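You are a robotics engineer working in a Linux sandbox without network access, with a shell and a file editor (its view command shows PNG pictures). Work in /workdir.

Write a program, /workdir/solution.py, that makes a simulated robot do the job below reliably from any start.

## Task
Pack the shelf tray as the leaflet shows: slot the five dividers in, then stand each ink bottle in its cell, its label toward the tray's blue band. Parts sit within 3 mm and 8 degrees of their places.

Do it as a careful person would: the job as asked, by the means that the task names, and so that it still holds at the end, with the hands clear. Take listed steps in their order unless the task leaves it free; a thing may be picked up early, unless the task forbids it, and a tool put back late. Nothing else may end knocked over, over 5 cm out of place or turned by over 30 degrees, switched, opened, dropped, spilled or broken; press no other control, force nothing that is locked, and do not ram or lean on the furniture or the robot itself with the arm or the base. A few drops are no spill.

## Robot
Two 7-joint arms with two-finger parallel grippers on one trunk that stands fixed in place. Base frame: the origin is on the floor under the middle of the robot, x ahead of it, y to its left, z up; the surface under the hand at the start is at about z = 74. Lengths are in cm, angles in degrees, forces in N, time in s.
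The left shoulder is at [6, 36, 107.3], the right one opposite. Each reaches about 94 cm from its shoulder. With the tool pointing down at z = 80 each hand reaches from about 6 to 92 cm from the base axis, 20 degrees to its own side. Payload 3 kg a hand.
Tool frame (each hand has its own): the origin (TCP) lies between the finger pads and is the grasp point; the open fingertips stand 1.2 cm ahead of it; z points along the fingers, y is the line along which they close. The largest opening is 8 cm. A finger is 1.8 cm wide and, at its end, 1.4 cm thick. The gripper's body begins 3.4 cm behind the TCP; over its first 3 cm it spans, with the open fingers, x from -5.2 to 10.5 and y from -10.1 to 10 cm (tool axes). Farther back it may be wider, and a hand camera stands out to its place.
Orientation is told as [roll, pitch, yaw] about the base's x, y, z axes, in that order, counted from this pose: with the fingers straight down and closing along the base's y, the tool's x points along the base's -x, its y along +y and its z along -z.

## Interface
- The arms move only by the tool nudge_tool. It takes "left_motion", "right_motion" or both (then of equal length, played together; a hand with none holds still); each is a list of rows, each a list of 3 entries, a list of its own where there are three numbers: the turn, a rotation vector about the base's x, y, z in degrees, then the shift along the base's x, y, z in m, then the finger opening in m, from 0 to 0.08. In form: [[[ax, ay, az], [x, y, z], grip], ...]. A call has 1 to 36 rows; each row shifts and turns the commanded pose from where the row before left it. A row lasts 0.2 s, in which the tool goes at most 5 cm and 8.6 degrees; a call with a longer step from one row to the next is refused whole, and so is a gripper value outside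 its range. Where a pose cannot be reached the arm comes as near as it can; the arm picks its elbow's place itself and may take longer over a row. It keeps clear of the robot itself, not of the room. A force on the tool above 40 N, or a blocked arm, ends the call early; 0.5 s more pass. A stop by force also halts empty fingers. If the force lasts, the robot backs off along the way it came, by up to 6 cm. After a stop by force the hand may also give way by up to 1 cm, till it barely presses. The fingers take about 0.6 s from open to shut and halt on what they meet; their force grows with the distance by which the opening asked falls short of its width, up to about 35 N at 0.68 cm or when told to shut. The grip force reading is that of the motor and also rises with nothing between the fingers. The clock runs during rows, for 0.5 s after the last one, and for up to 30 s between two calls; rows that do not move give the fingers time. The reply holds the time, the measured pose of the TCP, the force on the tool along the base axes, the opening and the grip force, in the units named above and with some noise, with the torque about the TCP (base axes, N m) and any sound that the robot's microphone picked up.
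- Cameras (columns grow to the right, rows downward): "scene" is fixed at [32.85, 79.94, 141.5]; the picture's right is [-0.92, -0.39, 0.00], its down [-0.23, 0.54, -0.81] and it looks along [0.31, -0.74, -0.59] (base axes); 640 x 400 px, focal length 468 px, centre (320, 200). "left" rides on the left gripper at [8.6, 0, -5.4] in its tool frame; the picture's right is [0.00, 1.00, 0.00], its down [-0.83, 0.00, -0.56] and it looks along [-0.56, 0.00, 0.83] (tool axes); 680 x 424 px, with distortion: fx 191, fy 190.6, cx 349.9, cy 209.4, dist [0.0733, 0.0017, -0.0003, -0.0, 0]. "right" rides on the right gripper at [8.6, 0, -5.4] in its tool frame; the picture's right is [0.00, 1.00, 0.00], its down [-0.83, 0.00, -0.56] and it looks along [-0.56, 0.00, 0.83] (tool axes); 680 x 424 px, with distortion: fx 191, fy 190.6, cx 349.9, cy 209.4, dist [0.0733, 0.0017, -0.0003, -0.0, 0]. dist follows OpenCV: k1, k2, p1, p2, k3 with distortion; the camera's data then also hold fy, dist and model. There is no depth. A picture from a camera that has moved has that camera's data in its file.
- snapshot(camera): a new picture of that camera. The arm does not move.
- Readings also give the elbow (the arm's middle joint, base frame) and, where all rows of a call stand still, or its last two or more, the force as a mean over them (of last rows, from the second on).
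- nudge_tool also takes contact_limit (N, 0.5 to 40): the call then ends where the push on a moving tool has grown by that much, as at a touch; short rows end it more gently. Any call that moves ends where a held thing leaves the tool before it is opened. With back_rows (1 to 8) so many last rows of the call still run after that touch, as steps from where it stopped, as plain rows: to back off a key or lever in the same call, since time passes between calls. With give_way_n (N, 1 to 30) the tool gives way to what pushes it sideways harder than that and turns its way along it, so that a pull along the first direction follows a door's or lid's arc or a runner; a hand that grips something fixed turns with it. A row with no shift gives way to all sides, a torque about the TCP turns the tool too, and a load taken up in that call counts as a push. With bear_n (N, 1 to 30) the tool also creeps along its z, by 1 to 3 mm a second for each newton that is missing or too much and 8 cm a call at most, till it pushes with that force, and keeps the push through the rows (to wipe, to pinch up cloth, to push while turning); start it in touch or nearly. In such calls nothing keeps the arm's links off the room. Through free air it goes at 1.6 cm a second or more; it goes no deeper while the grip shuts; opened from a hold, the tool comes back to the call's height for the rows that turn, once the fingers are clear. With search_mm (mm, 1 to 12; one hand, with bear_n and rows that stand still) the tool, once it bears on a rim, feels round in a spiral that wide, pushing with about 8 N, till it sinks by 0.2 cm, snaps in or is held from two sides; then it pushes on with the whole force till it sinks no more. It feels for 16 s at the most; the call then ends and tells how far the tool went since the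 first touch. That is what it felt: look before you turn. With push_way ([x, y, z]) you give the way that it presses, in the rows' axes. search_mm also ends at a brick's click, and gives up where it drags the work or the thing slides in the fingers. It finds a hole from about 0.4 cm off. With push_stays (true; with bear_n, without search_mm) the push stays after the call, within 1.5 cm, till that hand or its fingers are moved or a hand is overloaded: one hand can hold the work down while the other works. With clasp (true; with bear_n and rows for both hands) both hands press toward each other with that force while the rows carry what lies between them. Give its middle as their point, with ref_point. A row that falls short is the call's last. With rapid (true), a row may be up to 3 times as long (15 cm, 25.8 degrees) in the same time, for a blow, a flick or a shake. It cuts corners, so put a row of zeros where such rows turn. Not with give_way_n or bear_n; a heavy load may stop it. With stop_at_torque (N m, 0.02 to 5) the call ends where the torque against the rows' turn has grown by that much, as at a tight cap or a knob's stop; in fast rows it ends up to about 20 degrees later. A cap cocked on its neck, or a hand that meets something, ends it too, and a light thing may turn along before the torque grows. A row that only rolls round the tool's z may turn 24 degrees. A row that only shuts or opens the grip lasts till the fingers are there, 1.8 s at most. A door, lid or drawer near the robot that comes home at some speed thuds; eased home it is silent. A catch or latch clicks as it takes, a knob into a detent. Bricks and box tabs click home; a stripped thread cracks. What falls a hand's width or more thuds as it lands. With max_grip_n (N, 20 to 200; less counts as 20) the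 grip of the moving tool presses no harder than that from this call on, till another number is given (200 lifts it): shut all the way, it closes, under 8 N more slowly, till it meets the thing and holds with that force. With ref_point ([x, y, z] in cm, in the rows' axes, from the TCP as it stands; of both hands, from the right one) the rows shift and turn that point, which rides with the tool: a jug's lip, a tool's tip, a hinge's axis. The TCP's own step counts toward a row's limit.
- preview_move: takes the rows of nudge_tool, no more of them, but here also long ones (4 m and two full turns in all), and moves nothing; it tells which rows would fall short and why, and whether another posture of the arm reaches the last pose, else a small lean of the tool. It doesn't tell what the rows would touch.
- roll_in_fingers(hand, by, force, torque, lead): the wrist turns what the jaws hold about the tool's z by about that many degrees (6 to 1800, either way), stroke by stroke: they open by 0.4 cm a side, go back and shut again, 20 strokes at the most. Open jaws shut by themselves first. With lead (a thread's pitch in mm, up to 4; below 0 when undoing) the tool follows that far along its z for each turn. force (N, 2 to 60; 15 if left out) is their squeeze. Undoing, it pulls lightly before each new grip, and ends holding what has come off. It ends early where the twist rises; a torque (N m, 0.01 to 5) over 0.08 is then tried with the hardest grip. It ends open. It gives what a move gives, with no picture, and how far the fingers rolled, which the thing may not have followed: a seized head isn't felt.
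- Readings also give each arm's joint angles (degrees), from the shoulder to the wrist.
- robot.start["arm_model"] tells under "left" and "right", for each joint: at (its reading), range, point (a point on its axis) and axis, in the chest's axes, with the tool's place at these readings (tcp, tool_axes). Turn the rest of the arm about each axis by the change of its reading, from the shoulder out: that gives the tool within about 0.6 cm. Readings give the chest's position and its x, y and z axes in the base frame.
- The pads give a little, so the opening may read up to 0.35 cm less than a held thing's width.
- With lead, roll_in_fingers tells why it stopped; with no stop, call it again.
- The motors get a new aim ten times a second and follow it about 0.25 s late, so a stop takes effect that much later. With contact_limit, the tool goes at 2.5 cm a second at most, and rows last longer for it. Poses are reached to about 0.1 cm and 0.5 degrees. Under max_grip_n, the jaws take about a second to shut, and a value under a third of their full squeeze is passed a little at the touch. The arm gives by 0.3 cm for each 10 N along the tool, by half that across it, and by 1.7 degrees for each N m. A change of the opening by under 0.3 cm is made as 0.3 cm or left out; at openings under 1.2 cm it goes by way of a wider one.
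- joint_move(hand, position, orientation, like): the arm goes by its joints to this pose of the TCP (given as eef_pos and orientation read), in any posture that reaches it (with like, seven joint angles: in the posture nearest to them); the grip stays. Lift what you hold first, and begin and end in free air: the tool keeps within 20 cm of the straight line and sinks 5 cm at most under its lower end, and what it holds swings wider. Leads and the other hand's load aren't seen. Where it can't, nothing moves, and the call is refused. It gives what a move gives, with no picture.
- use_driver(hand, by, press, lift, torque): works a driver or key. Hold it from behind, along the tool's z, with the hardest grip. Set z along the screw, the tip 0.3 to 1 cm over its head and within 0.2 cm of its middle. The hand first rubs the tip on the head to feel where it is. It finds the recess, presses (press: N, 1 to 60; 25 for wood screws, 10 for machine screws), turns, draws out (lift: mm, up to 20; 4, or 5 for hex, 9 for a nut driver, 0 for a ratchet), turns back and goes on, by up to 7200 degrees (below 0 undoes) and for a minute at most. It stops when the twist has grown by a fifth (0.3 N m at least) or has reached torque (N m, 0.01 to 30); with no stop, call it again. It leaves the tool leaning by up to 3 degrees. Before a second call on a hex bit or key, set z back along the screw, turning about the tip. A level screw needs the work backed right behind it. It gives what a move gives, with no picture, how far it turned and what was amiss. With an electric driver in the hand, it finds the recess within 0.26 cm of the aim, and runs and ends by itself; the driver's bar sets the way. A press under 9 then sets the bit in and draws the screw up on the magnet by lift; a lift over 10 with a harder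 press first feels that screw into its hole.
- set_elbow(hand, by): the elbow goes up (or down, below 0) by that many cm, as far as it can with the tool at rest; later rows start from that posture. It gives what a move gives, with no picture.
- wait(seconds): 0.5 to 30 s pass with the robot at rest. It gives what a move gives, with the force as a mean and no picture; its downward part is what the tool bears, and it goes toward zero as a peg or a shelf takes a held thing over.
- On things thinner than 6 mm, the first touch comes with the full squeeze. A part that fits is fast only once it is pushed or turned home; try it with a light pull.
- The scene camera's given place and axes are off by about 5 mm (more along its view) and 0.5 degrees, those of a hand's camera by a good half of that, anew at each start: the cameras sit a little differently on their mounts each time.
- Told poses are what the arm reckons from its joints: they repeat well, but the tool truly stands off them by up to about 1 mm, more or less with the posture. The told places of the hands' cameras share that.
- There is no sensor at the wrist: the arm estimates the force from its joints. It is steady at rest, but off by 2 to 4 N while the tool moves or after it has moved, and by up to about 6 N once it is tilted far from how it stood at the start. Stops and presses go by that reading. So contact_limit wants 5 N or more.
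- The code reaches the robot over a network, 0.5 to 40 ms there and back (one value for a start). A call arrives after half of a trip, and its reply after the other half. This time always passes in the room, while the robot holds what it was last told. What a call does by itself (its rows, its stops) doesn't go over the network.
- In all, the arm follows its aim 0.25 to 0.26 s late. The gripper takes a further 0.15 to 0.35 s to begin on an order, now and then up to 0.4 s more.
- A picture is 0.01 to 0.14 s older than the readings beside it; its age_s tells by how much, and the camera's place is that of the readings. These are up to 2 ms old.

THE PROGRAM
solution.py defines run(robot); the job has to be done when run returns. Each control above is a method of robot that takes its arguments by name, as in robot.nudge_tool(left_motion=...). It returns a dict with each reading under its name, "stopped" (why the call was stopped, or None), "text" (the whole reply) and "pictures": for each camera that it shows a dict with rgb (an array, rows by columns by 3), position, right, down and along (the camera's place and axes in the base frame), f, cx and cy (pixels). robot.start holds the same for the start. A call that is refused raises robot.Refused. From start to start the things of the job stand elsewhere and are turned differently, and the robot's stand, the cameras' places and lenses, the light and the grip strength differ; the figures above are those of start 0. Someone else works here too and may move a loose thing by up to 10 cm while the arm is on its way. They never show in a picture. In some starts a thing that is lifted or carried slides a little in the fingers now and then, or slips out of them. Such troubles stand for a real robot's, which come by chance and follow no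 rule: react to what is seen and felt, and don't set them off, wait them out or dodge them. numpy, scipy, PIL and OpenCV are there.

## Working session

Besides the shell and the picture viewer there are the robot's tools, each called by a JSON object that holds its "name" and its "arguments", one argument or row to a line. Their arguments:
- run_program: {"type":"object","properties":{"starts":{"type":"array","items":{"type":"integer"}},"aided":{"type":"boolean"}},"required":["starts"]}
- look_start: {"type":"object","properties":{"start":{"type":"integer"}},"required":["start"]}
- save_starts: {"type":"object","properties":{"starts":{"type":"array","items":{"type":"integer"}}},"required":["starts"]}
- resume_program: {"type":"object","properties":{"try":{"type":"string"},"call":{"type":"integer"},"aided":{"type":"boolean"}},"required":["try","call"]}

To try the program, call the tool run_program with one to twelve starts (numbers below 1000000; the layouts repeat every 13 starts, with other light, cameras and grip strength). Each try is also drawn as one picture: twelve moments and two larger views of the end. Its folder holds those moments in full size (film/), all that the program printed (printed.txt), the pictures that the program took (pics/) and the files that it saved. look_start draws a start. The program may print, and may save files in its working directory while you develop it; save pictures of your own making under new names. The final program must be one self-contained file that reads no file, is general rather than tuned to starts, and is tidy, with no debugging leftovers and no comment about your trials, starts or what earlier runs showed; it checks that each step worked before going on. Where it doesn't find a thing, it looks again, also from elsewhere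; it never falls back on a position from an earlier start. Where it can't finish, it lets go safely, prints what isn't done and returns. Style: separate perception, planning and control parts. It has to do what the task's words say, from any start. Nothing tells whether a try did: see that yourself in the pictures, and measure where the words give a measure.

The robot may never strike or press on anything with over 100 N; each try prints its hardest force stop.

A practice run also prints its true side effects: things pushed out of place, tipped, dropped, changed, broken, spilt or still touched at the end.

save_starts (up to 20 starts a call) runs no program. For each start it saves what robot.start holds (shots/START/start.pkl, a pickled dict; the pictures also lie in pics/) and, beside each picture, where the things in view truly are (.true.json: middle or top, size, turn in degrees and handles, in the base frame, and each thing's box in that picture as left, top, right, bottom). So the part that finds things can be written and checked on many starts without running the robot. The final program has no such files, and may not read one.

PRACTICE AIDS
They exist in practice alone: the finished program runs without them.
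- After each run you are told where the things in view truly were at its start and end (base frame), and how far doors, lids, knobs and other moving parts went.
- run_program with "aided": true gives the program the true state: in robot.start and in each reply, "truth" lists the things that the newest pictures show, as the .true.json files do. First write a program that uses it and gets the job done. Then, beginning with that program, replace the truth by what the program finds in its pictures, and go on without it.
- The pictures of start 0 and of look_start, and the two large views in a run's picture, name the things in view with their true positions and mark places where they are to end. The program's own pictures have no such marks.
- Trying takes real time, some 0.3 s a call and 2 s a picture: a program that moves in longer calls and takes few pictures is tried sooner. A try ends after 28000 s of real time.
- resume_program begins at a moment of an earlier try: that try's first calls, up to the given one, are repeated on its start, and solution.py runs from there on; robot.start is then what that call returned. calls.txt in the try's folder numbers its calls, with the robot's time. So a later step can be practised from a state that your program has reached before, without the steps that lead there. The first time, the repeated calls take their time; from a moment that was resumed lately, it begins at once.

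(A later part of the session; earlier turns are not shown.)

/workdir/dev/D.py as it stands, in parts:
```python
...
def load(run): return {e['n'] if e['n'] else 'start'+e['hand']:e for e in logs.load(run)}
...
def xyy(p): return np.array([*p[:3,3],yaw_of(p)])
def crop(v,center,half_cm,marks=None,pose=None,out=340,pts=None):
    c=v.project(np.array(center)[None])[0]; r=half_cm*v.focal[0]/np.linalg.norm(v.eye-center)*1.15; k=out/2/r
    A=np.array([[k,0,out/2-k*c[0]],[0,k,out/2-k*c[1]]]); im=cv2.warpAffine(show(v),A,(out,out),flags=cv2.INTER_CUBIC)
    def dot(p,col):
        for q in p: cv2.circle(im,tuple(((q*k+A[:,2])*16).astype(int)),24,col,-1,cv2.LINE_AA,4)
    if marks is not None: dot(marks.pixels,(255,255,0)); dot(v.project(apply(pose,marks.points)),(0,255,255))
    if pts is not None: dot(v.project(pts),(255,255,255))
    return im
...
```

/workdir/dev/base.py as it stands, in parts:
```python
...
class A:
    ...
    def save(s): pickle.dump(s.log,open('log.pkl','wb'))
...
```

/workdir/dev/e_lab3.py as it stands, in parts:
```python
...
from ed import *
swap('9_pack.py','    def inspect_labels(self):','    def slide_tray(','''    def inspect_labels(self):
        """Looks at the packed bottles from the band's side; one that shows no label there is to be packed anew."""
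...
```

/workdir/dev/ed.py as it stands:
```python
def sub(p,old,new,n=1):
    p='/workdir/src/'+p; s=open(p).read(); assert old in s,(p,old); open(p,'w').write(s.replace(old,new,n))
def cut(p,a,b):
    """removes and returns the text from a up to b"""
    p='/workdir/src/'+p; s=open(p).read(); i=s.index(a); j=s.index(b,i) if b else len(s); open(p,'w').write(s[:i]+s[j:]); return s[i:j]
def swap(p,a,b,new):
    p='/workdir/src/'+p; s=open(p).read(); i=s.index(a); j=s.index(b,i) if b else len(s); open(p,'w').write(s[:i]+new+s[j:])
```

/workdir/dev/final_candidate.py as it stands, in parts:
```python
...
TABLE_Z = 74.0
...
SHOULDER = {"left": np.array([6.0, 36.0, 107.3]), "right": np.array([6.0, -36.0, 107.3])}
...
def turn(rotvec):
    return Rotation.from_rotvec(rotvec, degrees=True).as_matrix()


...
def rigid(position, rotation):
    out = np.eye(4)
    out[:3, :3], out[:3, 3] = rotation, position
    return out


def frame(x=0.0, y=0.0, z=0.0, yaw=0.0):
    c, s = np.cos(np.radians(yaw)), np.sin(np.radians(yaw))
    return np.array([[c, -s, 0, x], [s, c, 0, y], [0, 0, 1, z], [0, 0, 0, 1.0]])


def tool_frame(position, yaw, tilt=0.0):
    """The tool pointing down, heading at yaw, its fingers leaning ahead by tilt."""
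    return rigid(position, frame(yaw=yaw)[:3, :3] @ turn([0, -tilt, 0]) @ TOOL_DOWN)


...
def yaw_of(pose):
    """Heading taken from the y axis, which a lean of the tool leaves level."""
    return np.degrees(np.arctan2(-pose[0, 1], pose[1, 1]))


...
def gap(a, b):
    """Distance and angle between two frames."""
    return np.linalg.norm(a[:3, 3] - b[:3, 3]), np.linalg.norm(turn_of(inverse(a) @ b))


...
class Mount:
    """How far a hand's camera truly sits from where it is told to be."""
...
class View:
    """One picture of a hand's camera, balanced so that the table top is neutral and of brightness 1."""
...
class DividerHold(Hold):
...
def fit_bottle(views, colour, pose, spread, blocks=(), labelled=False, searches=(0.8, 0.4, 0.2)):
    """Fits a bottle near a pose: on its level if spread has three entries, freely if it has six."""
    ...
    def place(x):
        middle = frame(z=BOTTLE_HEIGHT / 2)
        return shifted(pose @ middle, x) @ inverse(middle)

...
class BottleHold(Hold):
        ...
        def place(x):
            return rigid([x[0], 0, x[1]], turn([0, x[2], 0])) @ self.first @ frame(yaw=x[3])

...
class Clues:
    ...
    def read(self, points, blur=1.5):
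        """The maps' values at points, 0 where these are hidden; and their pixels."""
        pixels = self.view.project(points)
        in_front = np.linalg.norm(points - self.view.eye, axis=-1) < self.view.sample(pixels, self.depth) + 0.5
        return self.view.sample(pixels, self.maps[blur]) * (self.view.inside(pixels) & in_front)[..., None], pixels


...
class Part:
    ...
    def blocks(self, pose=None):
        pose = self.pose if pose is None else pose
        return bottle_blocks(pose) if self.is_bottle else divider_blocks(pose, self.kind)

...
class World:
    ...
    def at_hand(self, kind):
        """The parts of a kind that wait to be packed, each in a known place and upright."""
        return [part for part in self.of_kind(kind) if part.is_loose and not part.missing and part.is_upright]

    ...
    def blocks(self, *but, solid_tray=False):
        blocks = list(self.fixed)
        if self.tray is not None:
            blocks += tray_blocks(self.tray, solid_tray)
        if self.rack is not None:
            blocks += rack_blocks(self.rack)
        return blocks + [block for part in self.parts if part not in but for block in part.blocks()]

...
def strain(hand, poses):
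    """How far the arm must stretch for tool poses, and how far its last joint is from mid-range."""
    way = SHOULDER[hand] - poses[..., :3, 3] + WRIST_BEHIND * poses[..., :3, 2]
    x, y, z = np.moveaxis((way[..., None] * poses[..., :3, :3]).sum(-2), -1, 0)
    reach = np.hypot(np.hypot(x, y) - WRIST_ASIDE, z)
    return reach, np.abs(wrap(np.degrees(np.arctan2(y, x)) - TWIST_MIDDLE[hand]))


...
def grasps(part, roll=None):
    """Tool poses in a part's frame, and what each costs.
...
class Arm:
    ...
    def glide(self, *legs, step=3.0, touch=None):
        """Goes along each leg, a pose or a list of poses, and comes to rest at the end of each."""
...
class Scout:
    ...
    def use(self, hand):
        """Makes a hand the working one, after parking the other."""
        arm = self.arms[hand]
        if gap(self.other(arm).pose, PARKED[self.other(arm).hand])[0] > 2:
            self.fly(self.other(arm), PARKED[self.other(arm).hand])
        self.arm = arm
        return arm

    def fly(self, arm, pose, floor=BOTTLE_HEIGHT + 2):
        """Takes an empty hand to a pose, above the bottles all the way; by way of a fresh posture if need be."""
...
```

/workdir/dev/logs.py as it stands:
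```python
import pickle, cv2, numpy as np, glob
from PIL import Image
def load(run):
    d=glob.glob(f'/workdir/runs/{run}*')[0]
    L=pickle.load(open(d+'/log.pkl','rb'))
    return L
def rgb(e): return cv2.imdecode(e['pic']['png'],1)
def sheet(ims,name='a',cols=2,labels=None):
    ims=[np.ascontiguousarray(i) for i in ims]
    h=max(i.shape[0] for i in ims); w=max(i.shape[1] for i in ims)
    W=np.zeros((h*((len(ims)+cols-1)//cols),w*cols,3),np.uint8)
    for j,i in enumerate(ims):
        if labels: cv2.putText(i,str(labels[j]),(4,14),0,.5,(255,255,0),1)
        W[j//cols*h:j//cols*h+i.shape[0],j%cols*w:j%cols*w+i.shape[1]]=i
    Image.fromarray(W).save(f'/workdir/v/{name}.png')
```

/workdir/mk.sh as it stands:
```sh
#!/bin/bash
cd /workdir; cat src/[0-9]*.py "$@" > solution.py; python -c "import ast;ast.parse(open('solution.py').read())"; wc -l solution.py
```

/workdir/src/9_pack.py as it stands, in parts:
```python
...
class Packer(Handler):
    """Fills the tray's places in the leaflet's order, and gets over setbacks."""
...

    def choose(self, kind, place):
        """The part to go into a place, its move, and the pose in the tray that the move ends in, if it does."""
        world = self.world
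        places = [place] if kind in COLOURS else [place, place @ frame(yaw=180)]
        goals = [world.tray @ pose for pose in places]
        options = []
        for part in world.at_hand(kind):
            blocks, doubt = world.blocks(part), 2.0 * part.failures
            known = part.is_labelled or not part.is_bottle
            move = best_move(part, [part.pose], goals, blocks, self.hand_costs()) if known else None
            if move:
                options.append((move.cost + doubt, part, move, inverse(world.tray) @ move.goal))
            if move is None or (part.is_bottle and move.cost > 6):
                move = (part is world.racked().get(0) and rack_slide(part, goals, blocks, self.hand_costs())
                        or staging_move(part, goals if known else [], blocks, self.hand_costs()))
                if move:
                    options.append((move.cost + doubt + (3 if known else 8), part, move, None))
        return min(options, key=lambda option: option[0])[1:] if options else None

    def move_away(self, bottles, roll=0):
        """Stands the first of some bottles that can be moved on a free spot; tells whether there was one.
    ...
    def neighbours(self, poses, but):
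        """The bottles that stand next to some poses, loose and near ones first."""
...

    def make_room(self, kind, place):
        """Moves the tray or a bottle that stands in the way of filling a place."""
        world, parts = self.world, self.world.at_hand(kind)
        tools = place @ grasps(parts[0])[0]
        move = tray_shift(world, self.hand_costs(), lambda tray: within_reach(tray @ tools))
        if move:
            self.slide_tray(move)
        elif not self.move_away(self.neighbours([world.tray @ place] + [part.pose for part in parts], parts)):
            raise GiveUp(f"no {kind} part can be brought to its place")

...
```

```bash
cd /workdir && python - <<'E'
from PIL import Image, ImageDraw
d='runs/035_start219/pics/'
names=['169_left','173_left','176_left','181_left','198_left','203_left','211_left','214_left']
W=Image.new('RGB',(680*2,370*4))
for i,n in enumerate(names):
    im=Image.open(d+n+'.png').convert('RGB').crop((0,0,680,370)); ImageDraw.Draw(im).text((5,5),n,fill=(255,255,0))
    W.paste(im,((i%2)*680,(i//2)*370))
W.save('/tmp/m219.png')
E
awk 'NR>=128 && NR<=200 {printf "%s:%s:%s ", $1,$2,substr($4,1,2)} NR%20==0{print ""}' runs/035_start219/calls.txt; sed -n 425,500p solution.py; sed -n 705,752p solution.py
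```

```text
128:235.5:nu 129:236.3:se 130:236.3:sn 131:245.0:nu 132:247.0:se 133:247.0:sn 134:254.3:nu 135:256.1:se 136:256.2:sn 137:264.1:nu 138:266.0:se 139:266.0:sn 140:273.5:nu 
141:273.5:sn 142:275.3:nu 143:277.2:nu 144:278.3:nu 145:278.3:sn 146:286.3:nu 147:287.0:nu 148:287.0:sn 149:288.5:nu 150:290.4:nu 151:291.8:nu 152:291.8:sn 153:293.4:nu 154:295.1:nu 155:296.4:nu 156:296.4:sn 157:298.1:nu 158:299.8:nu 159:301.1:nu 160:301.1:sn 
161:302.7:nu 162:304.6:nu 163:305.9:nu 164:305.9:sn 165:307.4:nu 166:309.2:nu 167:310.5:nu 168:310.5:sn 169:312.1:nu 170:314.0:nu 171:315.3:nu 172:318.9:nu 173:318.9:sn 174:320.4:nu 175:322.1:nu 176:323.2:nu 177:324.7:nu 178:324.7:sn 179:327.7:wa 180:327.7:sn 
181:330.7:nu 182:331.5:se 183:331.5:sn 184:337.6:nu 185:337.6:sn 186:341.9:nu 187:341.9:sn 188:347.4:nu 189:351.1:nu 190:351.1:sn 191:368.3:nu 192:368.3:sn 193:370.2:nu 194:371.7:nu 195:373.7:wa 196:373.7:sn 197:381.0:nu 198:382.1:se 199:382.1:sn 200:388.2:nu 









def divider_blocks(pose, kind):
    half = divider_half(kind)
    return [Block(pose @ frame(z=DIVIDER_HEIGHT / 2), (half - EAR_LENGTH, CARD / 2, DIVIDER_HEIGHT / 2)),
            Block(pose @ frame(z=DIVIDER_HEIGHT - EAR_HEIGHT / 2), (half, CARD / 2, EAR_HEIGHT / 2))]


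@dataclass
class Hold:
    """A part's pose in the tool's frame, where the camera can't follow it."""
    pose: np.ndarray

    def measure(self, views):
        return True


def flutes_shift(view, kind, pose):
    """How far along itself a held divider is from a pose in the tool's frame: its flutes stop at its ends and slots."""
    half, step = divider_half(kind), 0.04
    xs, ys = np.arange(-half - 3, half + 3, step), np.arange(-0.26, 0.27, 0.02)
    points = apply(pose, grid(xs, ys, (DIVIDER_HEIGHT,))).reshape(len(xs), len(ys), 3)
    pixels = view.project(apply(view.tool, points))
    usable = view.inside(pixels, 8).all(1) & (points[:, 0, 0] > 1.6)
    light = np.log(view.sample(pixels)[..., 0] + 0.1)
    across = light[:, 6:] - light[:, :-6]
    across = np.abs(across - ndimage.uniform_filter1d(across, round(FLUTE_PITCH / step), axis=0))
    chequer = ndimage.uniform_filter1d(across, 3, axis=1)[usable].max(1)
    chequer = np.minimum(chequer / (ndimage.uniform_filter1d(chequer, 15).max() + 1e-9), 1) - 0.5
    shifts = np.arange(-2.4, 2.41, step)
    along = xs[usable] - shifts[:, None]
    in_slot = (kind == "long") & (np.abs(along[..., None] - SLOTS_X).min(-1) < SLOT_MOUTH / 2)
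    return shifts[(((np.abs(along) < half) & ~in_slot) @ chequer - 0.1 * np.abs(shifts)).argmax()]


class DividerHold(Hold):
    """Follows a divider in the fingers by the pattern on its top edge, which the camera sees end on."""

    def __init__(self, view, kind, pose):
        shift = flutes_shift(view, kind, pose)
        self.first = self.pose = pose @ frame(shift * (abs(shift) > 0.42))
        half = divider_half(kind)
        edge = grid(np.arange(-half, half, 0.06), (0,), (DIVIDER_HEIGHT,))
        self.edge = apply(self.pose, edge)
        near = np.linalg.norm(self.edge - CAMERA_MOUNT[:3, 3], axis=1) < 15
        beside_fingers = np.abs(self.edge[:, 0]) > 1.8
        self.usable = view.inside(view.project(apply(view.tool, self.edge)), 8) & beside_fingers & near
        self.pattern = self._pattern(view, self.edge)

    def _pattern(self, view, edges):
        across = cv2.blur(view.rgb[..., 0], (3, 1))
        light = np.log(view.sample(view.project(apply(view.tool, edges)), across) + 0.1)
        light = np.clip(light - ndimage.gaussian_filter1d(light, 8, axis=-1), -0.5, 0.5)[..., self.usable]
        return light / (np.linalg.norm(light, axis=-1, keepdims=True) + 1e-9)

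    def measure(self, views):
        """Updates the divider's pose in the tool's frame; tells whether the pictures showed it."""
        def slide(x):
            return rigid([x[0], 0, x[1]], turn([0, x[2], 0]))

        def match(tries):
            edges = np.array([apply(slide(x), self.edge) for x in tries])
            alike = np.mean([self._pattern(view, edges) @ self.pattern for view in views], axis=0)
            return alike - 0.03 * np.linalg.norm(tries / [0.5, 0.5, 5], axis=1)

        best = np.zeros(3)
        if match(best[None])[0] < 0.9:
            steps = grid(np.linspace(-0.9, 0.9, 13), np.linspace(-0.9, 0.9, 13), np.linspace(-12, 12, 17))
            for scale in (1.0, 0.25, 0.06):
                tries = best + scale * steps
                best = tries[match(tries).argmax()]
        shown = match(best[None])[0] > 0.6
        if shown:
            self.pose = slide(best) @ self.first
        return shown


def fit_standing(views, colour, pose, blocks=()):
    """The best fit of an upright bottle near a pose; its yaw is only known to a quarter turn."""
    fits = [fit_bottle(views, colour, pose @ frame(yaw=yaw), (1, 1, 30), blocks) for yaw in (0, 30, 60)]
    return max(fits, key=lambda fit: fit.share)


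class BottleHold(Hold):
    """Follows a bottle in the fingers by its outline as the camera saw it at the grasp."""

    def __init__(self, view, colour, pose, labelled):
        self.colour = colour
        self.first = self.pose = inverse(view.tool) @ pose
        points, tangents, outs = outline = bottle_outline(apply(inverse(pose), view.eye), labelled)
        marks, _ = edge_marks(view, colour, pose, outline, 0.2, [own_cap(pose)])
        found = (points[:, None] == marks.points).all(2).any(1)
        ahead = Marks(view, marks.points + 0.1 * outs[found], marks.pixels, marks.normals, marks.sigma)
        off = 0.1 * marks.misses(pose) / (marks.misses(pose) - ahead.misses(pose))
        as_seen = np.array([marks.points + off[:, None] * outs[found], tangents[found], outs[found]])
        self.outline = as_seen[:, np.abs(off) < 0.2]

    def measure(self, views):
        """Updates the bottle's pose in the tool's frame; tells whether the pictures showed it."""
        def place(x):
            return rigid([x[0], 0, x[1]], turn([0, x[2], 0])) @ self.first @ frame(yaw=x[3])

        views = [view.from_tool() for view in views]
        fits = [fit_outline(views, self.colour, lambda *_: self.outline, place, spread, (), searches)
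                for spread, searches in (((0.03, 0.03, 0.3, 0.4), (0.1,)), ((0.1, 0.1, 1.5, 1.5), (0.3, 0.2, 0.1)),
                                         ((0.4, 0.4, 6.0, 6.0), (1.0, 0.6, 0.3, 0.15)))]
        best = max(zip(fits, (0.12, 0.08, 0.0)), key=lambda pair: pair[0].share + pair[1])[0]
        if best.share > 0.4:
            self.pose = best.pose
        return best.share > 0.4


# ======================================================================================
# Perception: where things are on the table
# ======================================================================================

MAP_STEP = 0.25
MAP_X, MAP_Y = np.arange(24, 110, MAP_STEP), np.arange(-62, 66, MAP_STEP)

# Rack frame: origin on the table under the long divider's slot, x along that slot.
RACK_THICKNESS, RAIL_HEIGHT = 0.8, 2.6
RACK_MIDDLE, RACK_HALF = (0.0, -7.0), (13.5, 8.5)
RACK_SLOTS = [frame(z=RACK_THICKNESS)] + [frame(x, -9.5, RACK_THICKNESS, 90) for x in (-7.5, -2.0, 3.5, 9.0)]

# Leaflet frame: origin in the middle of its front foot, y toward its back.
```

View /tmp/m219.png

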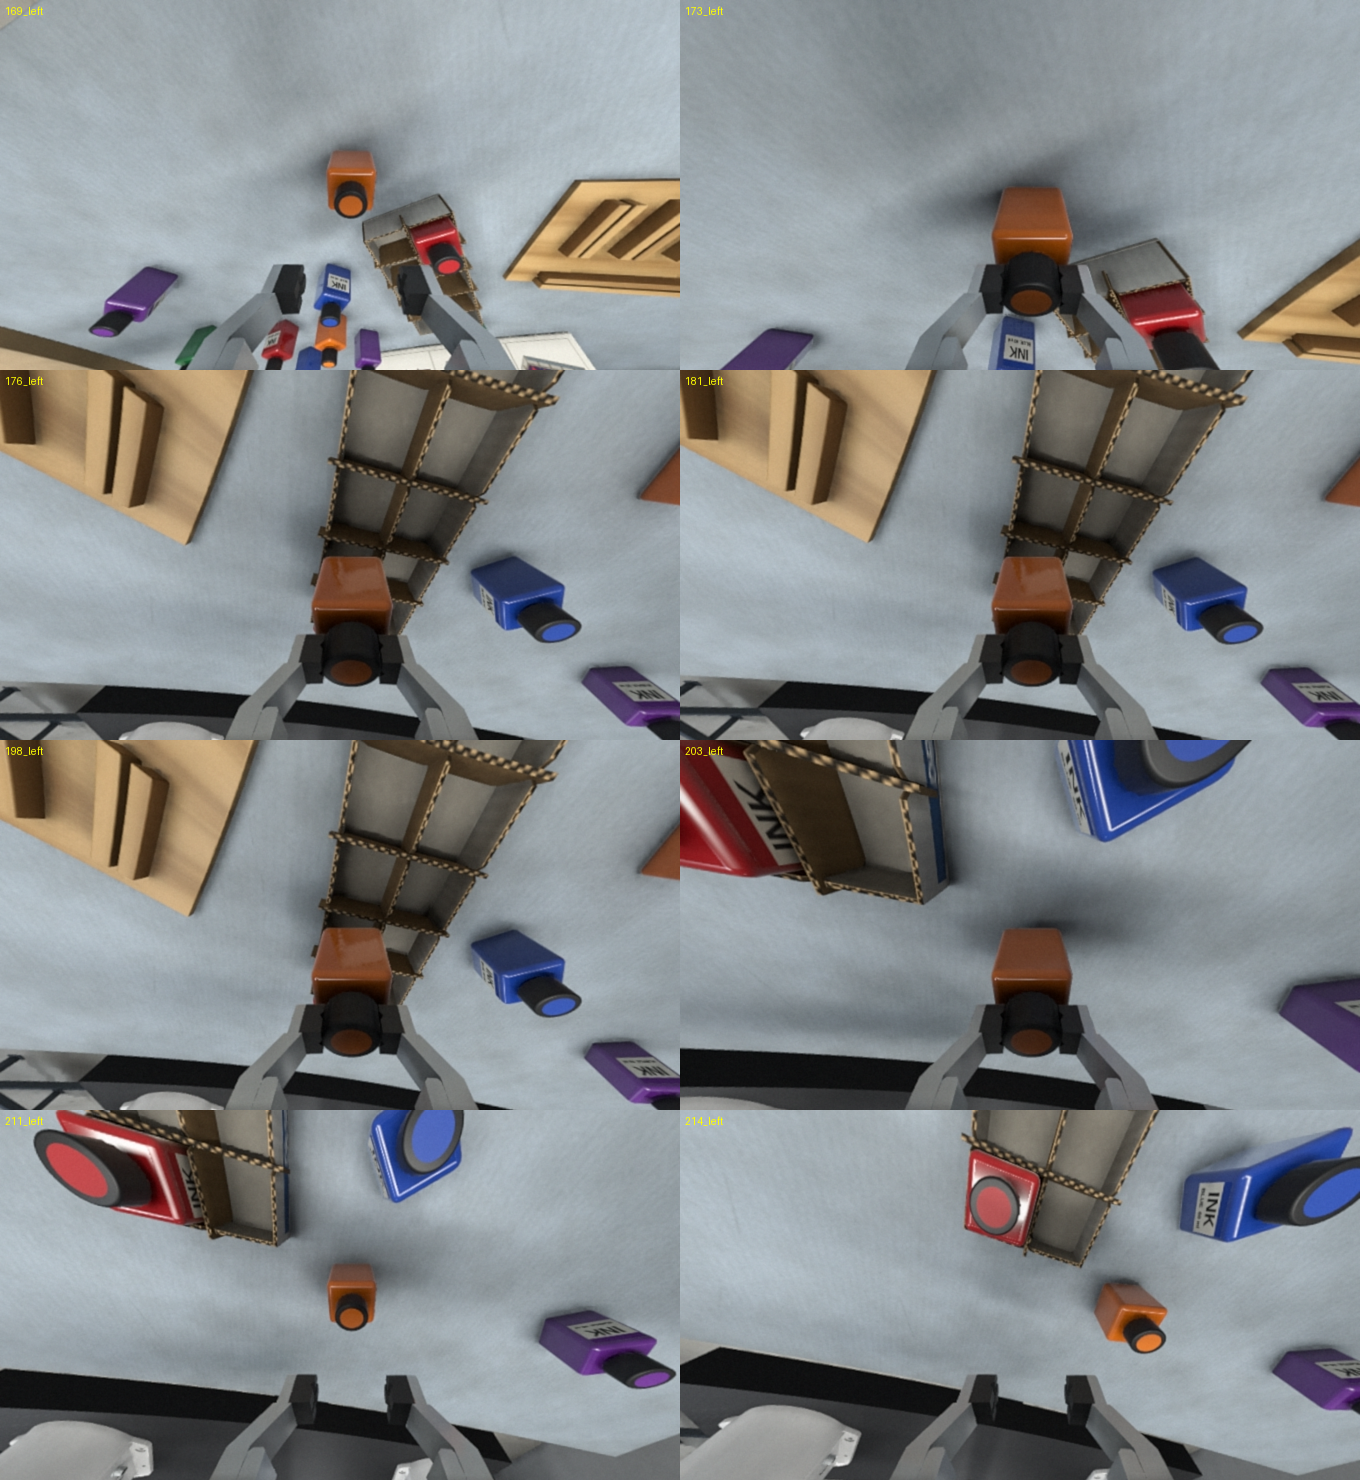

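```bash
cd /workdir && sed -n 183,325p solution.py; sed -n 502,680p solution.py; cat runs/035_start219/pics/169_left.json
```

```text
class Mount:
    """How far a hand's camera truly sits from where it is told to be."""

    def __init__(self):
        self.error = np.eye(4)


class View:
    """One picture of a hand's camera, balanced so that the table top is neutral and of brightness 1."""

    def __init__(self, picture, mount, opening):
        u, _, v = np.linalg.svd(np.array([picture[k] for k in ("right", "down", "along")], float).T)
        self.told = rigid(picture["position"], u @ v)
        self.tool = self.told @ inverse(CAMERA_MOUNT)
        self.mount, self.opening = mount, opening
        self.focal = np.array([picture["f"], picture.get("fy", picture["f"])], float)
        self.centre = np.array([picture["cx"], picture["cy"]], float)
        self.lens = np.array(picture.get("dist", np.zeros(5)), float)
        self.rgb = self._balanced(np.asarray(picture["rgb"], np.float32))
        self.fingers = finger_blocks(self.tool, opening)

    @staticmethod
    def _balanced(rgb):
        pixels = rgb[:LAST_CLEAR_ROW:4, ::4].reshape(-1, 3) + 1
        light = pixels.mean(1)
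        grey = (np.ptp(pixels, axis=1) < 0.3 * light) & (light > 0.3 * np.percentile(light, 90))
        pixels = pixels[grey] if grey.sum() > 100 else pixels
        warmth = pixels[:, 0] / pixels[:, 2]
        return rgb / np.median(pixels[warmth <= np.percentile(warmth, 60)], axis=0)

    def from_tool(self):
        """The same picture with the tool's frame in place of the base frame."""
        view = copy.copy(self)
        view.told, view.tool, view.fingers = CAMERA_MOUNT, np.eye(4), finger_blocks(np.eye(4), self.opening)
        return view

    @property
    def pose(self):
        return self.told @ self.mount.error

    @property
    def eye(self):
        return self.pose[:3, 3]

    def project(self, points):
        q = apply(inverse(self.pose), points)
        depth = np.maximum(q[..., 2], 1e-3 + 0.2 * np.hypot(q[..., 0], q[..., 1]))
        x, y = q[..., 0] / depth, q[..., 1] / depth
        k1, k2, p1, p2, k3 = self.lens
        r = x * x + y * y
        grow = 1 + r * (k1 + r * (k2 + r * k3))
        bent = (x * grow + 2 * p1 * x * y + p2 * (r + 2 * x * x), y * grow + p1 * (r + 2 * y * y) + 2 * p2 * x * y)
        return np.stack(bent, -1) * self.focal + self.centre

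    def rays(self, pixels):
        """Unit vectors from the eye through a list of pixels."""
        matrix = np.array([[self.focal[0], 0, self.centre[0]], [0, self.focal[1], self.centre[1]], [0, 0, 1]])
        flat = cv2.undistortPoints(np.reshape(pixels, (-1, 1, 2)).astype(float), matrix, self.lens)[:, 0]
        rays = np.column_stack([flat, np.ones(len(flat))]) @ self.pose[:3, :3].T
        return rays / np.linalg.norm(rays, axis=1, keepdims=True)

    def inside(self, pixels, margin=3):
        u, v = pixels[..., 0], pixels[..., 1]
        return (u > margin) & (u < self.rgb.shape[1] - 1 - margin) & (v > margin) & (v < LAST_CLEAR_ROW)

    def sees(self, points, blocks=()):
        seen = self.inside(self.project(points))
        for block in [*self.fingers, *blocks]:
            seen &= block.entry(self.eye, points) >= 1
        return seen

    def sample(self, pixels, image=None):
        """Values of the picture, or of a map made from it, at an array of pixels."""
        image = self.rgb if image is None else image
        flat = pixels.reshape(-1, 2).astype(np.float32)
        padded = np.resize(flat, (-(-len(flat) // 256), 256, 2))
        values = cv2.remap(image, padded, None, cv2.INTER_LINEAR, borderMode=cv2.BORDER_REPLICATE)
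        return values.reshape(-1, *image.shape[2:])[:len(flat)].reshape(pixels.shape[:-1] + image.shape[2:])

    def colours(self, points):
        return self.sample(self.project(points))


def hue_of(rgb):
    """Hue in degrees and saturation of an array of colours."""
    hsv = cv2.cvtColor(np.ascontiguousarray(rgb, np.float32).reshape(1, -1, 3), cv2.COLOR_RGB2HSV)
    return hsv[0, :, 0].reshape(rgb.shape[:-1]), hsv[0, :, 1].reshape(rgb.shape[:-1])


def ramp(value, low, high):
    return np.clip((value - low) / (high - low), 0, 1)


def likeness(rgb, colour, faint=0.12):
    """From 0 to 1: how well each pixel fits a named colour."""
    hue, saturation = hue_of(rgb)
    middle, width, least = HUES[colour]
    value, faint = rgb.max(-1), max(faint, least)
    return (ramp(np.abs(wrap(hue - middle)), width + 4, width)
            * ramp(saturation * value / (value + 0.08), faint, 2 * faint))


@dataclass
class Marks:
    """Points of a model, each with the line in one picture on which it was found."""
    view: View
    points: np.ndarray
    pixels: np.ndarray
    normals: np.ndarray
    sigma: np.ndarray

    def misses(self, pose):
        return ((self.view.project(apply(pose, self.points)) - self.pixels) * self.normals).sum(1) / self.sigma


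@dataclass
class Fit:
    pose: np.ndarray
    share: float        # of the model's marks in sight, how many agree
    count: int          # how many are in sight


def solve(misses, start, spread, rounds=4):
    """Robust least squares; spread tells how far each unknown is expected to lie from zero."""
    x, spread = np.array(start, float), np.asarray(spread, float)
    for _ in range(rounds):
        r = misses(x)
        slope = np.stack([(misses(x + step) - r) / 1e-3 for step in 1e-3 * np.eye(len(x))], 1)
        weight = 1 / (1 + (r / 2.5) ** 2)
        normal = slope.T @ (slope * weight[:, None]) + np.diag(spread ** -2.0)
        x -= np.linalg.solve(normal, slope.T @ (weight * r) + x / spread ** 2)
    return x


def shifted(pose, x):
    """A pose moved in its own axes, by x, y and yaw or by three shifts and a rotation vector."""
    return pose @ (frame(x[0], x[1], 0, x[2]) if len(x) == 3 else rigid(x[:3], turn(x[3:])))


# ======================================================================================
# Perception: the tray and the dividers, by the flutes that show on their cut edges
# ======================================================================================

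# Perception: the bottles, by their coloured outlines, cap tops and labels
# ======================================================================================

BODY_ROUNDING = 0.5
DISC_RADIUS = 0.98
EDGE_INSET = 0.7        # pixels by which a glossy thing's colour ends short of its outline
LABEL_LOW, LABEL_HIGH = 2.16, 4.41
LABEL_PAPER = np.array([1.06, 1.0, 0.93])
LABEL_SURE = 0.4        # the evidence that settles a face; one close, square look gives 1
MIRRORING = ("green", "purple")     # glass that mirrors brown card changes its hue, but still steps toward it


def bottle_blocks(pose):
    cap = (BOTTLE_HEIGHT - SHOULDER_HEIGHT) / 2
    return [Block(pose @ frame(z=SHOULDER_HEIGHT / 2), (BOTTLE_HALF, BOTTLE_HALF, SHOULDER_HEIGHT / 2), BODY_ROUNDING),
            Block(pose @ frame(z=SHOULDER_HEIGHT + cap), (CAP_RADIUS, CAP_RADIUS, cap), CAP_RADIUS)]


def disc_outline():
    outs = np.array([frame(yaw=yaw)[:3, 0] for yaw in range(0, 360, 36)])
    return np.array([DISC_RADIUS * outs + [0, 0, BOTTLE_HEIGHT], np.cross([0, 0, 1], outs), outs])


def bottle_outline(eye, labelled):
    """Where the colour ends for an eye in the bottle's frame: points, their tangents and outward ways."""
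    half = np.array([BOTTLE_HALF, BOTTLE_HALF, SHOULDER_HEIGHT / 2]) - BODY_ROUNDING
    axes, rows = np.eye(3), []
    for k in range(3):
        for a, b in grid((-1, 1), (-1, 1))[..., None] * axes[[k - 1, k - 2]]:
            middle = (a + b) * half + [0, 0, SHOULDER_HEIGHT / 2]
            out = np.cross(axes[k], middle - eye)
            out *= np.sign(out @ (a + b)) / np.linalg.norm(out)
            if min(out @ a, out @ b) > -0.05:
                rows += [(middle + t * half * axes[k] + BODY_ROUNDING * out, axes[k], out)
                         for t in (-0.9, -0.45, 0, 0.45, 0.9)]
    if eye[2] - BOTTLE_HEIGHT > 0.3 * np.linalg.norm(eye[:2]):
        rows += list(disc_outline().transpose(1, 0, 2))
    if labelled and -eye[1] - BOTTLE_HALF > 0.3 * np.linalg.norm(eye[::2] - [0, LABEL_HIGH]):
        for x in (-1.3, 0, 1.3):
            rows += [((x, -BOTTLE_HALF, LABEL_LOW), axes[0], axes[2]),
                     ((x, -BOTTLE_HALF, LABEL_HIGH), axes[0], -axes[2])]
    return np.array(rows).reshape(-1, 3, 3).transpose(1, 0, 2)


def edge_marks(view, colour, pose, outline, search, blocks=()):
    """Finds where a colour ends, up to search cm from each point of an outline. Also counts those in sight."""
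    points, tangents, outs = outline
    placed = apply(pose, points)
    seen = view.sees(placed, blocks)
    if not seen.any():
        return Marks(view, np.zeros((0, 3)), np.zeros((0, 2)), np.zeros((0, 2)), np.zeros(0)), 0
    points, placed = points[seen], placed[seen]
    pixels = view.project(placed)
    way = view.project(placed + 0.05 * tangents[seen] @ pose[:3, :3].T) - pixels
    normals = way[:, ::-1] * [1, -1] / (np.linalg.norm(way, axis=1, keepdims=True) + 1e-9)
    normals *= np.sign(((view.project(placed + 0.05 * outs[seen] @ pose[:3, :3].T) - pixels) * normals).sum(1))[:, None]
    reach = max(2.0, search * view.focal[0] / np.linalg.norm(placed - view.eye, axis=1).mean())
    steps = np.arange(-np.ceil(reach) - 3, np.ceil(reach) + 3.1, 0.5)
    line = pixels[:, None] + steps[None, :, None] * normals[:, None]
    rgb = sum(view.sample(line + k * (normals[:, ::-1] * [1, -1])[:, None]) for k in (-1, 0, 1)) / 3
    like = likeness(ndimage.uniform_filter1d(rgb, 3, axis=1), colour, faint=0.06)
    tint = rgb - rgb.mean(-1, keepdims=True)
    across = tint[:, :-10] - tint[:, 10:]
    across /= np.linalg.norm(across, axis=-1, keepdims=True) + 1e-6
    fall = ((tint[:, 3:-7] - tint[:, 7:-3]) * across).sum(-1)
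    inner = np.maximum(like[:, :-10], like[:, 2:-8])
    if colour in MIRRORING:
        inner = np.maximum(inner, ramp(np.abs(wrap(hue_of(across + 1)[0] - HUES[colour][0])), 45, 30))
    gate = inner * (1 - 0.9 * like[:, 10:])
    crest = (fall[:, 1:-1] >= np.maximum(fall[:, :-2], fall[:, 2:])) * (fall * gate)[:, 1:-1]
    best = (crest * np.exp(-0.5 * (steps[6:-6] / reach) ** 2)).argmax(1) + 1
    rows = np.arange(len(points))
    low, peak, high = (fall[rows, best + k] for k in (-1, 0, 1))
    offset = steps[best + 5] + 0.5 * np.clip((high - low) / (2 * (2 * peak - low - high) + 1e-9), -1, 1)
    found = (crest[rows, best - 1] > 0.015) & (gate[rows, best] > 0.3)
    marks = Marks(view, points[found], (pixels + (offset[:, None] + EDGE_INSET) * normals)[found], normals[found],
                  0.25 + 0.02 / peak[found])
    return marks, len(points)


def own_cap(pose):
    return Block(pose @ frame(z=6.7), (1.3, 1.3, 1.0))


def fit_outline(views, colour, outline, place, spread, blocks=(), searches=(0.8, 0.4, 0.2)):
    """Fits the pose place(x) to the views; outline(view, pose) gives the points at which the colour ends."""
    x = np.zeros(len(spread))
    for search in searches:
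        pose = place(x)
        hits = [edge_marks(view, colour, pose, outline(view, pose), search, [own_cap(pose), *blocks]) for view in views]

        def misses(x):
            pose = place(x)
            return np.concatenate([marks.misses(pose) for marks, _ in hits])

        x = solve(misses, x, spread)
    count = sum(count for _, count in hits)
    return Fit(place(x), (np.abs(misses(x)) < 3).sum() / max(12, count), count)


def fit_bottle(views, colour, pose, spread, blocks=(), labelled=False, searches=(0.8, 0.4, 0.2)):
    """Fits a bottle near a pose: on its level if spread has three entries, freely if it has six."""
    def outline(view, pose):
        return bottle_outline(apply(inverse(pose), view.eye), labelled)

    def place(x):
        middle = frame(z=BOTTLE_HEIGHT / 2)
        return shifted(pose @ middle, x) @ inverse(middle)

    return fit_outline(views, colour, outline, place, spread, blocks, searches)


def colours_facing(view, pose, points, normals, blocks, slant=0.25):
    """The colours of those points of a thing's surface that face the camera and are not hidden."""
    rays, placed = apply(inverse(pose), view.eye) - points, apply(pose, points)
    facing = (rays * normals).sum(1) > slant * np.linalg.norm(rays, axis=1)
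    return view.colours(placed)[facing & view.sees(placed, blocks)]


def lacks_cap(view, pose, blocks=()):
    """Whether a picture is plainly light where a bottle's black cap would be."""
    outs = disc_outline()[2]
    points = np.vstack([radius * outs + [0, 0, z] for radius, z in ((CAP_RADIUS, 6.6), (CAP_RADIUS, 7.3), (1.2, 7.8))])
    normals = np.vstack([outs, outs, 0 * outs + [0, 0, 1]])
    rgb = colours_facing(view, pose, points, normals, [bottle_blocks(pose)[0], *blocks])
    return len(rgb) >= 8 and np.percentile(rgb.max(1), 25) > 0.7


def bottle_filling(view, colour, pose, blocks=()):
    """How much of a bottle's coloured surface is in sight, and how well the picture fits there."""
    band = grid((-1.2, 0, 1.2), (-BOTTLE_HALF,), (1.3, 4.9))
    points = np.vstack([apply(frame(yaw=yaw), band) for yaw in (0, 90, 180, 270)]
                       + [grid((-x, x), (-x, x), (z,)) for x, z in ((1.55, SHOULDER_HEIGHT), (0.4, BOTTLE_HEIGHT))])
    normals = np.repeat([[0, -1, 0], [1, 0, 0], [0, 1, 0], [-1, 0, 0], [0, 0, 1]], [6, 6, 6, 6, 8], axis=0)
    rgb = colours_facing(view, pose, points, normals, [own_cap(pose), *blocks])
    fits = len(rgb) > 0 and not lacks_cap(view, pose, blocks)
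    return len(rgb) / 14, likeness(rgb, colour).mean() if fits else 0.0


def tint_of(rgb, colour):
    """How far some pixels lie from a label's paper toward a bottle's colour."""
    toward = 0.82 * np.cos(np.radians(HUES[colour][0] - np.array([0, 120, 240])))
    return np.median((rgb / (rgb.mean(1, keepdims=True) + 0.02) - LABEL_PAPER) @ toward)


def label_likeness(rgb, colour):
    """From 0 to 1: how like printed paper some pixels are.

    Glass that mirrors the table is pale as well, but even and tinted."""
    pale = ((hue_of(rgb)[1] < 0.25) & (rgb.max(1) > 0.25)).mean()
    contrast = np.log(rgb.mean(1) + 0.02).std()
    return ramp(pale, 0.3, 0.6) * ramp(tint_of(rgb, colour), 0.06, 0.03) * ramp(contrast, 0.06, 0.11)


def lacks_label(view, colour, pose, blocks=()):
    """Whether a picture plainly shows glass where the top of a packed bottle's label would rise above the rim."""
    points = grid(np.linspace(-1.25, 1.25, 11), (-BOTTLE_HALF,), (3.7, 3.9, 4.1))
    rgb = colours_facing(view, pose, points, np.array([0, -1, 0]), blocks, slant=0.45)
    return len(rgb) >= 15 and tint_of(rgb, colour) > 0.25


def label_evidence(view, colour, pose, blocks=()):
    """For each of the four faces, from -y round by +x: above 0 where the label shows, below 0 where it doesn't."""
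    evidence = np.zeros(4)
    for k in range(4):
        face = pose @ frame(yaw=90 * k)
        label = apply(face, grid(np.linspace(-1.25, 1.25, 11), (-BOTTLE_HALF,), np.linspace(2.6, 4.1, 7)))
        ray = view.eye - label.mean(0)
        slant, distance = -face[:3, 1] @ ray / np.linalg.norm(ray), np.linalg.norm(ray)
        seen = view.sees(label, blocks)
        if slant < 0.2 or seen.mean() < 0.25:
            continue
        rgb = view.colours(label)[seen]
        coloured = likeness(rgb, colour).mean()
        weight = seen.mean() * ramp(slant, 0.2, 0.5) * min(1.0, (25 / distance) ** 2)
        evidence[k] = weight * (ramp(coloured, 0.35, 0.15) * label_likeness(rgb, colour) - ramp(coloured, 0.5, 0.8))
    return evidence


{"position": [37.59, 8.52, 94.71], "right": [0.4095, 0.9123, -0.0008], "down": [0.7546, -0.3383, 0.5623], "along": [0.5127, -0.2308, -0.8269], "f": 191.0, "cx": 349.9, "cy": 209.4, "fy": 190.6, "dist": [0.0733, 0.0017, -0.0003, -0.0, 0], "model": "radial", "age_s": 0.094}
```

```bash
cd /workdir && cat > dev/r219.py <<'E'
exec(open('/workdir/dev/D.py').read())
import json
from PIL import Image
def pv(run,n,opening,mount=None):
    d=f'/workdir/runs/{run}/pics/{n}'; j=json.load(open(d+'.json')); j['rgb']=np.array(Image.open(d+'.png').convert('RGB'))
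    return View(j,mount or Mount(),opening)
if __name__=='__main__':
  R='035_start219'
  for n,op in (('156_left',5),('159_left',5),('163_left',5),('166_left',5),('169_left',5),('173_left',2.7),('209_left',3.6),('211_left',3.6),('214_left',3.6)):
    v=pv(R,n,op); g=frame(45.3,5.0,TABLE_Z,155) if int(n[:3])<200 else frame(*v.tool[:2,3],TABLE_Z,yaw_of(v.tool)) if n<'214' else g
    print(n,'tool',xyy(v.tool),'tilt %.0f'%np.degrees(np.arccos(-v.tool[2,2])))
    for dy in (-30,-15,0,15,30,45):
        f=fit_bottle([v],'orange',g@frame(yaw=dy),(0.5,0.5,10),(),True,(0.6,0.3,0.2)); f2=fit_bottle([v],'orange',g@frame(yaw=dy),(1,1,30))
        print('   from %+d: refit'%dy,xyy(f.pose),'%.2f %d'%(f.share,f.count),' wide',xyy(f2.pose),'%.2f'%f2.share)
E
python dev/r219.py
```

```text
156_left tool [36.33  1.8  89.82 20.18] tilt 20
   from -30: refit [ 44.93   4.97  74.   153.2 ] 0.91 33  wide [ 44.95   4.97  74.   153.62] 0.91
   from -15: refit [ 44.95   4.97  74.   154.08] 0.97 34  wide [ 44.95   4.96  74.   154.34] 0.97
   from +0: refit [ 44.96   4.96  74.   154.39] 0.97 34  wide [ 44.95   4.96  74.   154.45] 0.97
   from +15: refit [ 44.95   4.96  74.   154.71] 0.97 34  wide [ 44.95   4.96  74.   154.44] 0.97
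   from +30: refit [ 44.94   4.95  74.   156.02] 0.88 34  wide [ 44.94   4.95  74.   155.72] 0.91
   from +45: refit [  44.83    4.89   74.   -139.56] 0.43 35  wide [  44.83    4.89   74.   -137.92] 0.43
159_left tool [  54.23    8.14   89.83 -159.99] tilt 20
   from -30: refit [ 45.61   4.9   74.   154.06] 0.85 39  wide [ 45.61   4.89  74.   154.12] 0.82
   from -15: refit [ 45.61   4.89  74.   154.79] 0.82 40  wide [ 45.61   4.89  74.   155.08] 0.88
   from +0: refit [ 45.61   4.89  74.   155.04] 0.85 40  wide [ 45.61   4.89  74.   155.11] 0.88
   from +15: refit [ 45.61   4.89  74.   155.18] 0.82 40  wide [ 45.6    4.89  74.   155.26] 0.88
   from +30: refit [ 45.61   4.91  74.   157.15] 0.79 39  wide [ 45.6    4.9   74.   156.44] 0.91
   from +45: refit [  45.67    4.95   74.   -136.17] 0.49 35  wide [  45.69    4.95   74.   -133.86] 0.44
163_left tool [40.92  3.4  86.3  19.98] tilt 20
   from -30: refit [ 45.01   5.04  74.   152.26] 0.82 33  wide [ 45.02   5.03  74.   153.86] 0.79
   from -15: refit [ 45.04   5.04  74.   154.59] 0.79 33  wide [ 45.04   5.04  74.   154.75] 0.79
   from +0: refit [ 45.04   5.03  74.   155.14] 0.76 34  wide [ 45.04   5.03  74.   155.12] 0.76
   from +15: refit [ 45.03   5.02  74.   156.38] 0.82 33  wide [ 45.03   5.02  74.   156.3 ] 0.82
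   from +30: refit [ 44.99   4.99  74.   159.69] 0.85 33  wide [ 45.01   5.01  74.   157.65] 0.85
   from +45: refit [  44.9     5.     74.   -130.56] 0.44 34  wide [  44.89    4.99   74.   -129.2 ] 0.47
166_left tool [  49.69    6.56   86.33 -159.78] tilt 20
   from -30: refit [ 45.58   4.92  74.   154.24] 0.82 39  wide [ 45.58   4.92  74.   154.21] 0.85
   from -15: refit [ 45.57   4.92  74.   154.48] 0.77 39  wide [ 45.57   4.92  74.   154.51] 0.79
   from +0: refit [ 45.58   4.92  74.   154.54] 0.77 39  wide [ 45.57   4.92  74.   154.57] 0.79
   from +15: refit [ 45.57   4.92  74.   155.38] 0.77 39  wide [ 45.57   4.92  74.   155.67] 0.79
   from +30: refit [ 45.6    4.96  74.   158.22] 0.74 39  wide [ 45.59   4.96  74.   159.75] 0.82
   from +45: refit [  45.64    4.97   74.   -145.31] 0.37 41  wide [  45.64    4.96   74.   -158.42] 0.40
169_left tool [ 45.43   4.99  89.31 -24.17] tilt 0
   from -30: refit [ 45.24   5.05  74.   136.76] 0.36 36  wide [ 45.24   5.05  74.   139.13] 0.33
   from -15: refit [ 45.27   5.12  74.   153.89] 1.00 36  wide [ 45.27   5.12  74.   153.92] 1.00
   from +0: refit [ 45.27   5.12  74.   153.91] 1.00 36  wide [ 45.27   5.12  74.   153.9 ] 1.00
   from +15: refit [ 45.27   5.12  74.   153.88] 1.00 36  wide [ 45.27   5.12  74.   153.86] 1.00
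   from +30: refit [  45.28    5.11   74.   -172.32] 0.39 33  wide [  45.29    5.09   74.   -177.33] 0.36
   from +45: refit [  45.28    5.09   74.   -158.7 ] 0.42 33  wide [  45.28    5.09   74.   -158.45] 0.42
173_left tool [ 45.26   4.95  81.33 -25.58] tilt 0
   from -30: refit [ 45.15   5.04  74.   126.77] 0.48 29  wide [ 45.14   5.04  74.   126.84] 0.48
   from -15: refit [ 45.21   5.03  74.   151.99] 0.79 29  wide [ 45.21   5.03  74.   152.12] 0.76
   from +0: refit [ 45.21   5.03  74.   152.17] 0.76 29  wide [ 45.21   5.03  74.   152.13] 0.76
   from +15: refit [ 45.21   5.03  74.   152.43] 0.83 29  wide [ 45.21   5.02  74.   152.25] 0.79
   from +30: refit [  45.16    5.05   74.   -169.27] 0.45 29  wide [  45.16    5.05   74.   -169.26] 0.45
   from +45: refit [  45.16    5.04   74.   -168.92] 0.42 36  wide [  45.17    5.03   74.   -152.28] 0.47
209_left tool [  50.13   -3.92   89.3  -166.22] tilt 1
   from -30: refit [ 50.2   -4.01  74.   167.74] 0.36 36  wide [ 50.2   -4.    74.   169.04] 0.33
   from -15: refit [  50.21   -4.02   74.   -165.78] 1.00 37  wide [  50.21   -4.02   74.   -165.75] 1.00
   from +0: refit [  50.21   -4.02   74.   -165.79] 1.00 37  wide [  50.21   -4.02   74.   -165.78] 1.00
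   from +15: refit [  50.21   -4.02   74.   -165.65] 1.00 37  wide [  50.21   -4.02   74.   -165.72] 1.00
   from +30: refit [  50.2    -4.03   74.   -141.75] 0.39 36  wide [  50.21   -4.03   74.   -144.4 ] 0.42
   from +45: refit [  50.2    -4.03   74.   -132.48] 0.45 33  wide [  50.2    -4.04   74.   -132.94] 0.45
211_left tool [  50.12   -3.94   89.29 -166.22] tilt 1
   from -30: refit [ 50.19  -4.01  74.   168.87] 0.39 36  wide [ 50.19  -4.    74.   170.67] 0.39
   from -15: refit [  50.2    -4.02   74.   -165.81] 1.00 37  wide [  50.21   -4.02   74.   -165.74] 1.00
   from +0: refit [  50.21   -4.02   74.   -165.7 ] 1.00 37  wide [  50.21   -4.02   74.   -165.7 ] 1.00
   from +15: refit [  50.21   -4.02   74.   -165.6 ] 1.00 37  wide [  50.21   -4.02   74.   -165.57] 1.00
   from +30: refit [  50.2    -4.04   74.   -137.13] 0.36 36  wide [  50.2    -4.03   74.   -144.41] 0.36
   from +45: refit [  50.18   -4.04   74.   -131.77] 0.42 33  wide [  50.18   -4.04   74.   -132.01] 0.45
214_left tool [  48.97    6.3    89.2  -159.68] tilt 0
   from -30: refit [  50.18   -3.98   74.   -175.9 ] 0.53 40  wide [  50.22   -3.96   74.   -169.76] 0.76
   from -15: refit [  50.21   -3.96   74.   -166.04] 0.67 39  wide [  50.21   -3.96   74.   -165.89] 0.79
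   from +0: refit [  50.21   -3.95   74.   -165.1 ] 0.68 40  wide [  50.21   -3.95   74.   -165.07] 0.79
   from +15: refit [  50.21   -3.95   74.   -164.82] 0.68 40  wide [  50.21   -3.95   74.   -164.98] 0.79
   from +30: refit [  50.2    -3.95   74.   -162.64] 0.68 40  wide [  50.21   -3.95   74.   -163.66] 0.79
   from +45: refit [  50.19   -3.97   74.   -117.69] 0.39 36  wide [  50.17   -3.95   74.   -123.77] 0.35
```

```bash
cd /workdir && cat > dev/r219b.py <<'E'
exec(open('/workdir/dev/r219.py').read().split("if __name__")[0])
R='035_start219'
for n in ('173_left','176_left','181_left','185_left','198_left','203_left'):
    print(n,xyy(pv(R,n,2.7).tool))
rng=np.random.default_rng(0)
out=[]
for k in range(60):
    m=Mount(); m.error=rigid(rng.normal(size=3)*0.15,turn(rng.normal(size=3)*0.3))
    a=fit_bottle([pv(R,'169_left',5,m)],'orange',frame(45.3,5.0,TABLE_Z,155),(0.5,0.5,10),(),True,(0.6,0.3,0.2))
    v=pv(R,'173_left',2.7,m)
    f=fit_bottle([v],'orange',a.pose,(0.5,0.5,10),(),True,(0.6,0.3,0.2))
    g=fit_bottle([v],'orange',a.pose,(0.5,0.5,1),(),True,(0.6,0.3,0.2))
    out.append((yaw_of(a.pose),yaw_of(f.pose),f.share,yaw_of(g.pose),g.share))
out=np.array(out); print(out[np.argsort(out[:,1])][[0,1,2,3,4,5,30,-3,-2,-1]])
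E
python dev/r219b.py
```

```text
173_left [ 45.26   4.95  81.33 -25.58]
176_left [  60.51   10.99   87.06 -164.81]
181_left [  60.52   11.1    87.09 -164.32]
185_left [  60.58   11.13   87.05 -164.32]
198_left [  60.75   10.91   87.05 -164.71]
203_left [  50.16   -3.89   83.03 -166.75]
[[152.99 149.58   0.59 152.2    0.59]
 [153.42 150.25   0.79 151.55   0.83]
 [153.24 150.43   0.78 151.97   0.74]
 [153.43 150.51   0.83 151.58   0.86]
 [153.41 150.63   0.69 152.14   0.76]
 [153.58 151.07   0.76 152.46   0.79]
 [154.02 152.95   0.86 153.23   0.86]
 [154.67 154.64   0.86 154.64   0.86]
 [154.54 154.74   0.72 154.61   0.72]
 [154.56 155.08   0.85 154.8    0.89]]
```

```bash
cd /workdir && cp -r src dev/src_before_reach && cat > dev/p1.py <<'E'
exec(open('/workdir/dev/ed.py').read())
sub('9_pack.py','''    def choose(self, kind, place):
        """The part to go into a place, its move, and the pose in the tray that the move ends in, if it does."""
''','''    def choose(self, kind, place, without=()):
        """The part to go into a place, its move, and the pose in the tray that the move ends in, if it does."""
''')
sub('9_pack.py','blocks, doubt = world.blocks(part), 2.0 * part.failures','blocks, doubt = world.blocks(part, *without), 2.0 * part.failures')
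sub('9_pack.py','''    def make_room(self, kind, place):
        """Moves the tray or a bottle that stands in the way of filling a place."""
        world, parts = self.world, self.world.at_hand(kind)
        tools = place @ grasps(parts[0])[0]
''','''    def hindrances(self, kind, place):
        """The bottles that have to go before a place can be filled; none if it wouldn't help to move any."""
        parts = self.world.at_hand(kind)
        bottles = self.neighbours([self.world.tray @ place] + [part.pose for part in parts], parts)
        if self.choose(kind, place, without=bottles) is None:
            return []
        for bottle in bottles[::-1]:
            others = [other for other in bottles if other is not bottle]
            if self.choose(kind, place, without=others):
                bottles = others
        return bottles

    def make_room(self, kind, place):
        """Moves the tray or a bottle that stands in the way of filling a place."""
        world = self.world
        tools = place @ grasps(world.at_hand(kind)[0])[0]
''')
sub('9_pack.py','elif not self.move_away(self.neighbours([world.tray @ place] + [part.pose for part in parts], parts)):','elif not self.move_away(self.hindrances(kind, place)):')
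E
python dev/p1.py && cat > dev/h_reach.py <<'E'


def run(robot):
    p = Packer(robot)
    for hand, heading, tilt, yaw_off in (("right", 5, 60, 0), ("right", 5, 60, 20), ("left", -20, 60, 0), ("left", -20, 50, 180)):
        arm = p.use(hand)
        d = frame(yaw=heading)[:3, 0]
        def at(r):
            t = -tilt if yaw_off == 180 else tilt
            return tool_frame([*(SHOULDER[hand] + r * d)[:2], 101], heading + yaw_off, t)
        rs = np.arange(70, 97, 0.02); need = np.array([strain(hand, at(r))[0] for r in rs])
        print(hand, heading, tilt, yaw_off, 'twist', strain(hand, at(80))[1])
        try:
            p.fly(arm, at(76), floor=20)
            for want in (69, 70.5, 71.0, 71.3, 71.5, 71.7, 71.85, 72.2):
                goal = at(rs[np.abs(need - want).argmin()])
                t0 = robot.wait(seconds=0.5)["clock"]
                arm.glide(goal, step=0.5)
                print('  want %.2f got %.2f miss %.2f cm %.1f deg' % (want, strain(hand, arm.pose)[0], *gap(goal, arm.pose)), arm.joints)
            arm.glide(at(76), step=1.0)
            print('  back', gap(at(76), arm.pose), arm.joints)
        except Setback as s:
            print('  setback', s)
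E
./mk.sh dev/h_reach.py
```

```text
2872 solution.py
```

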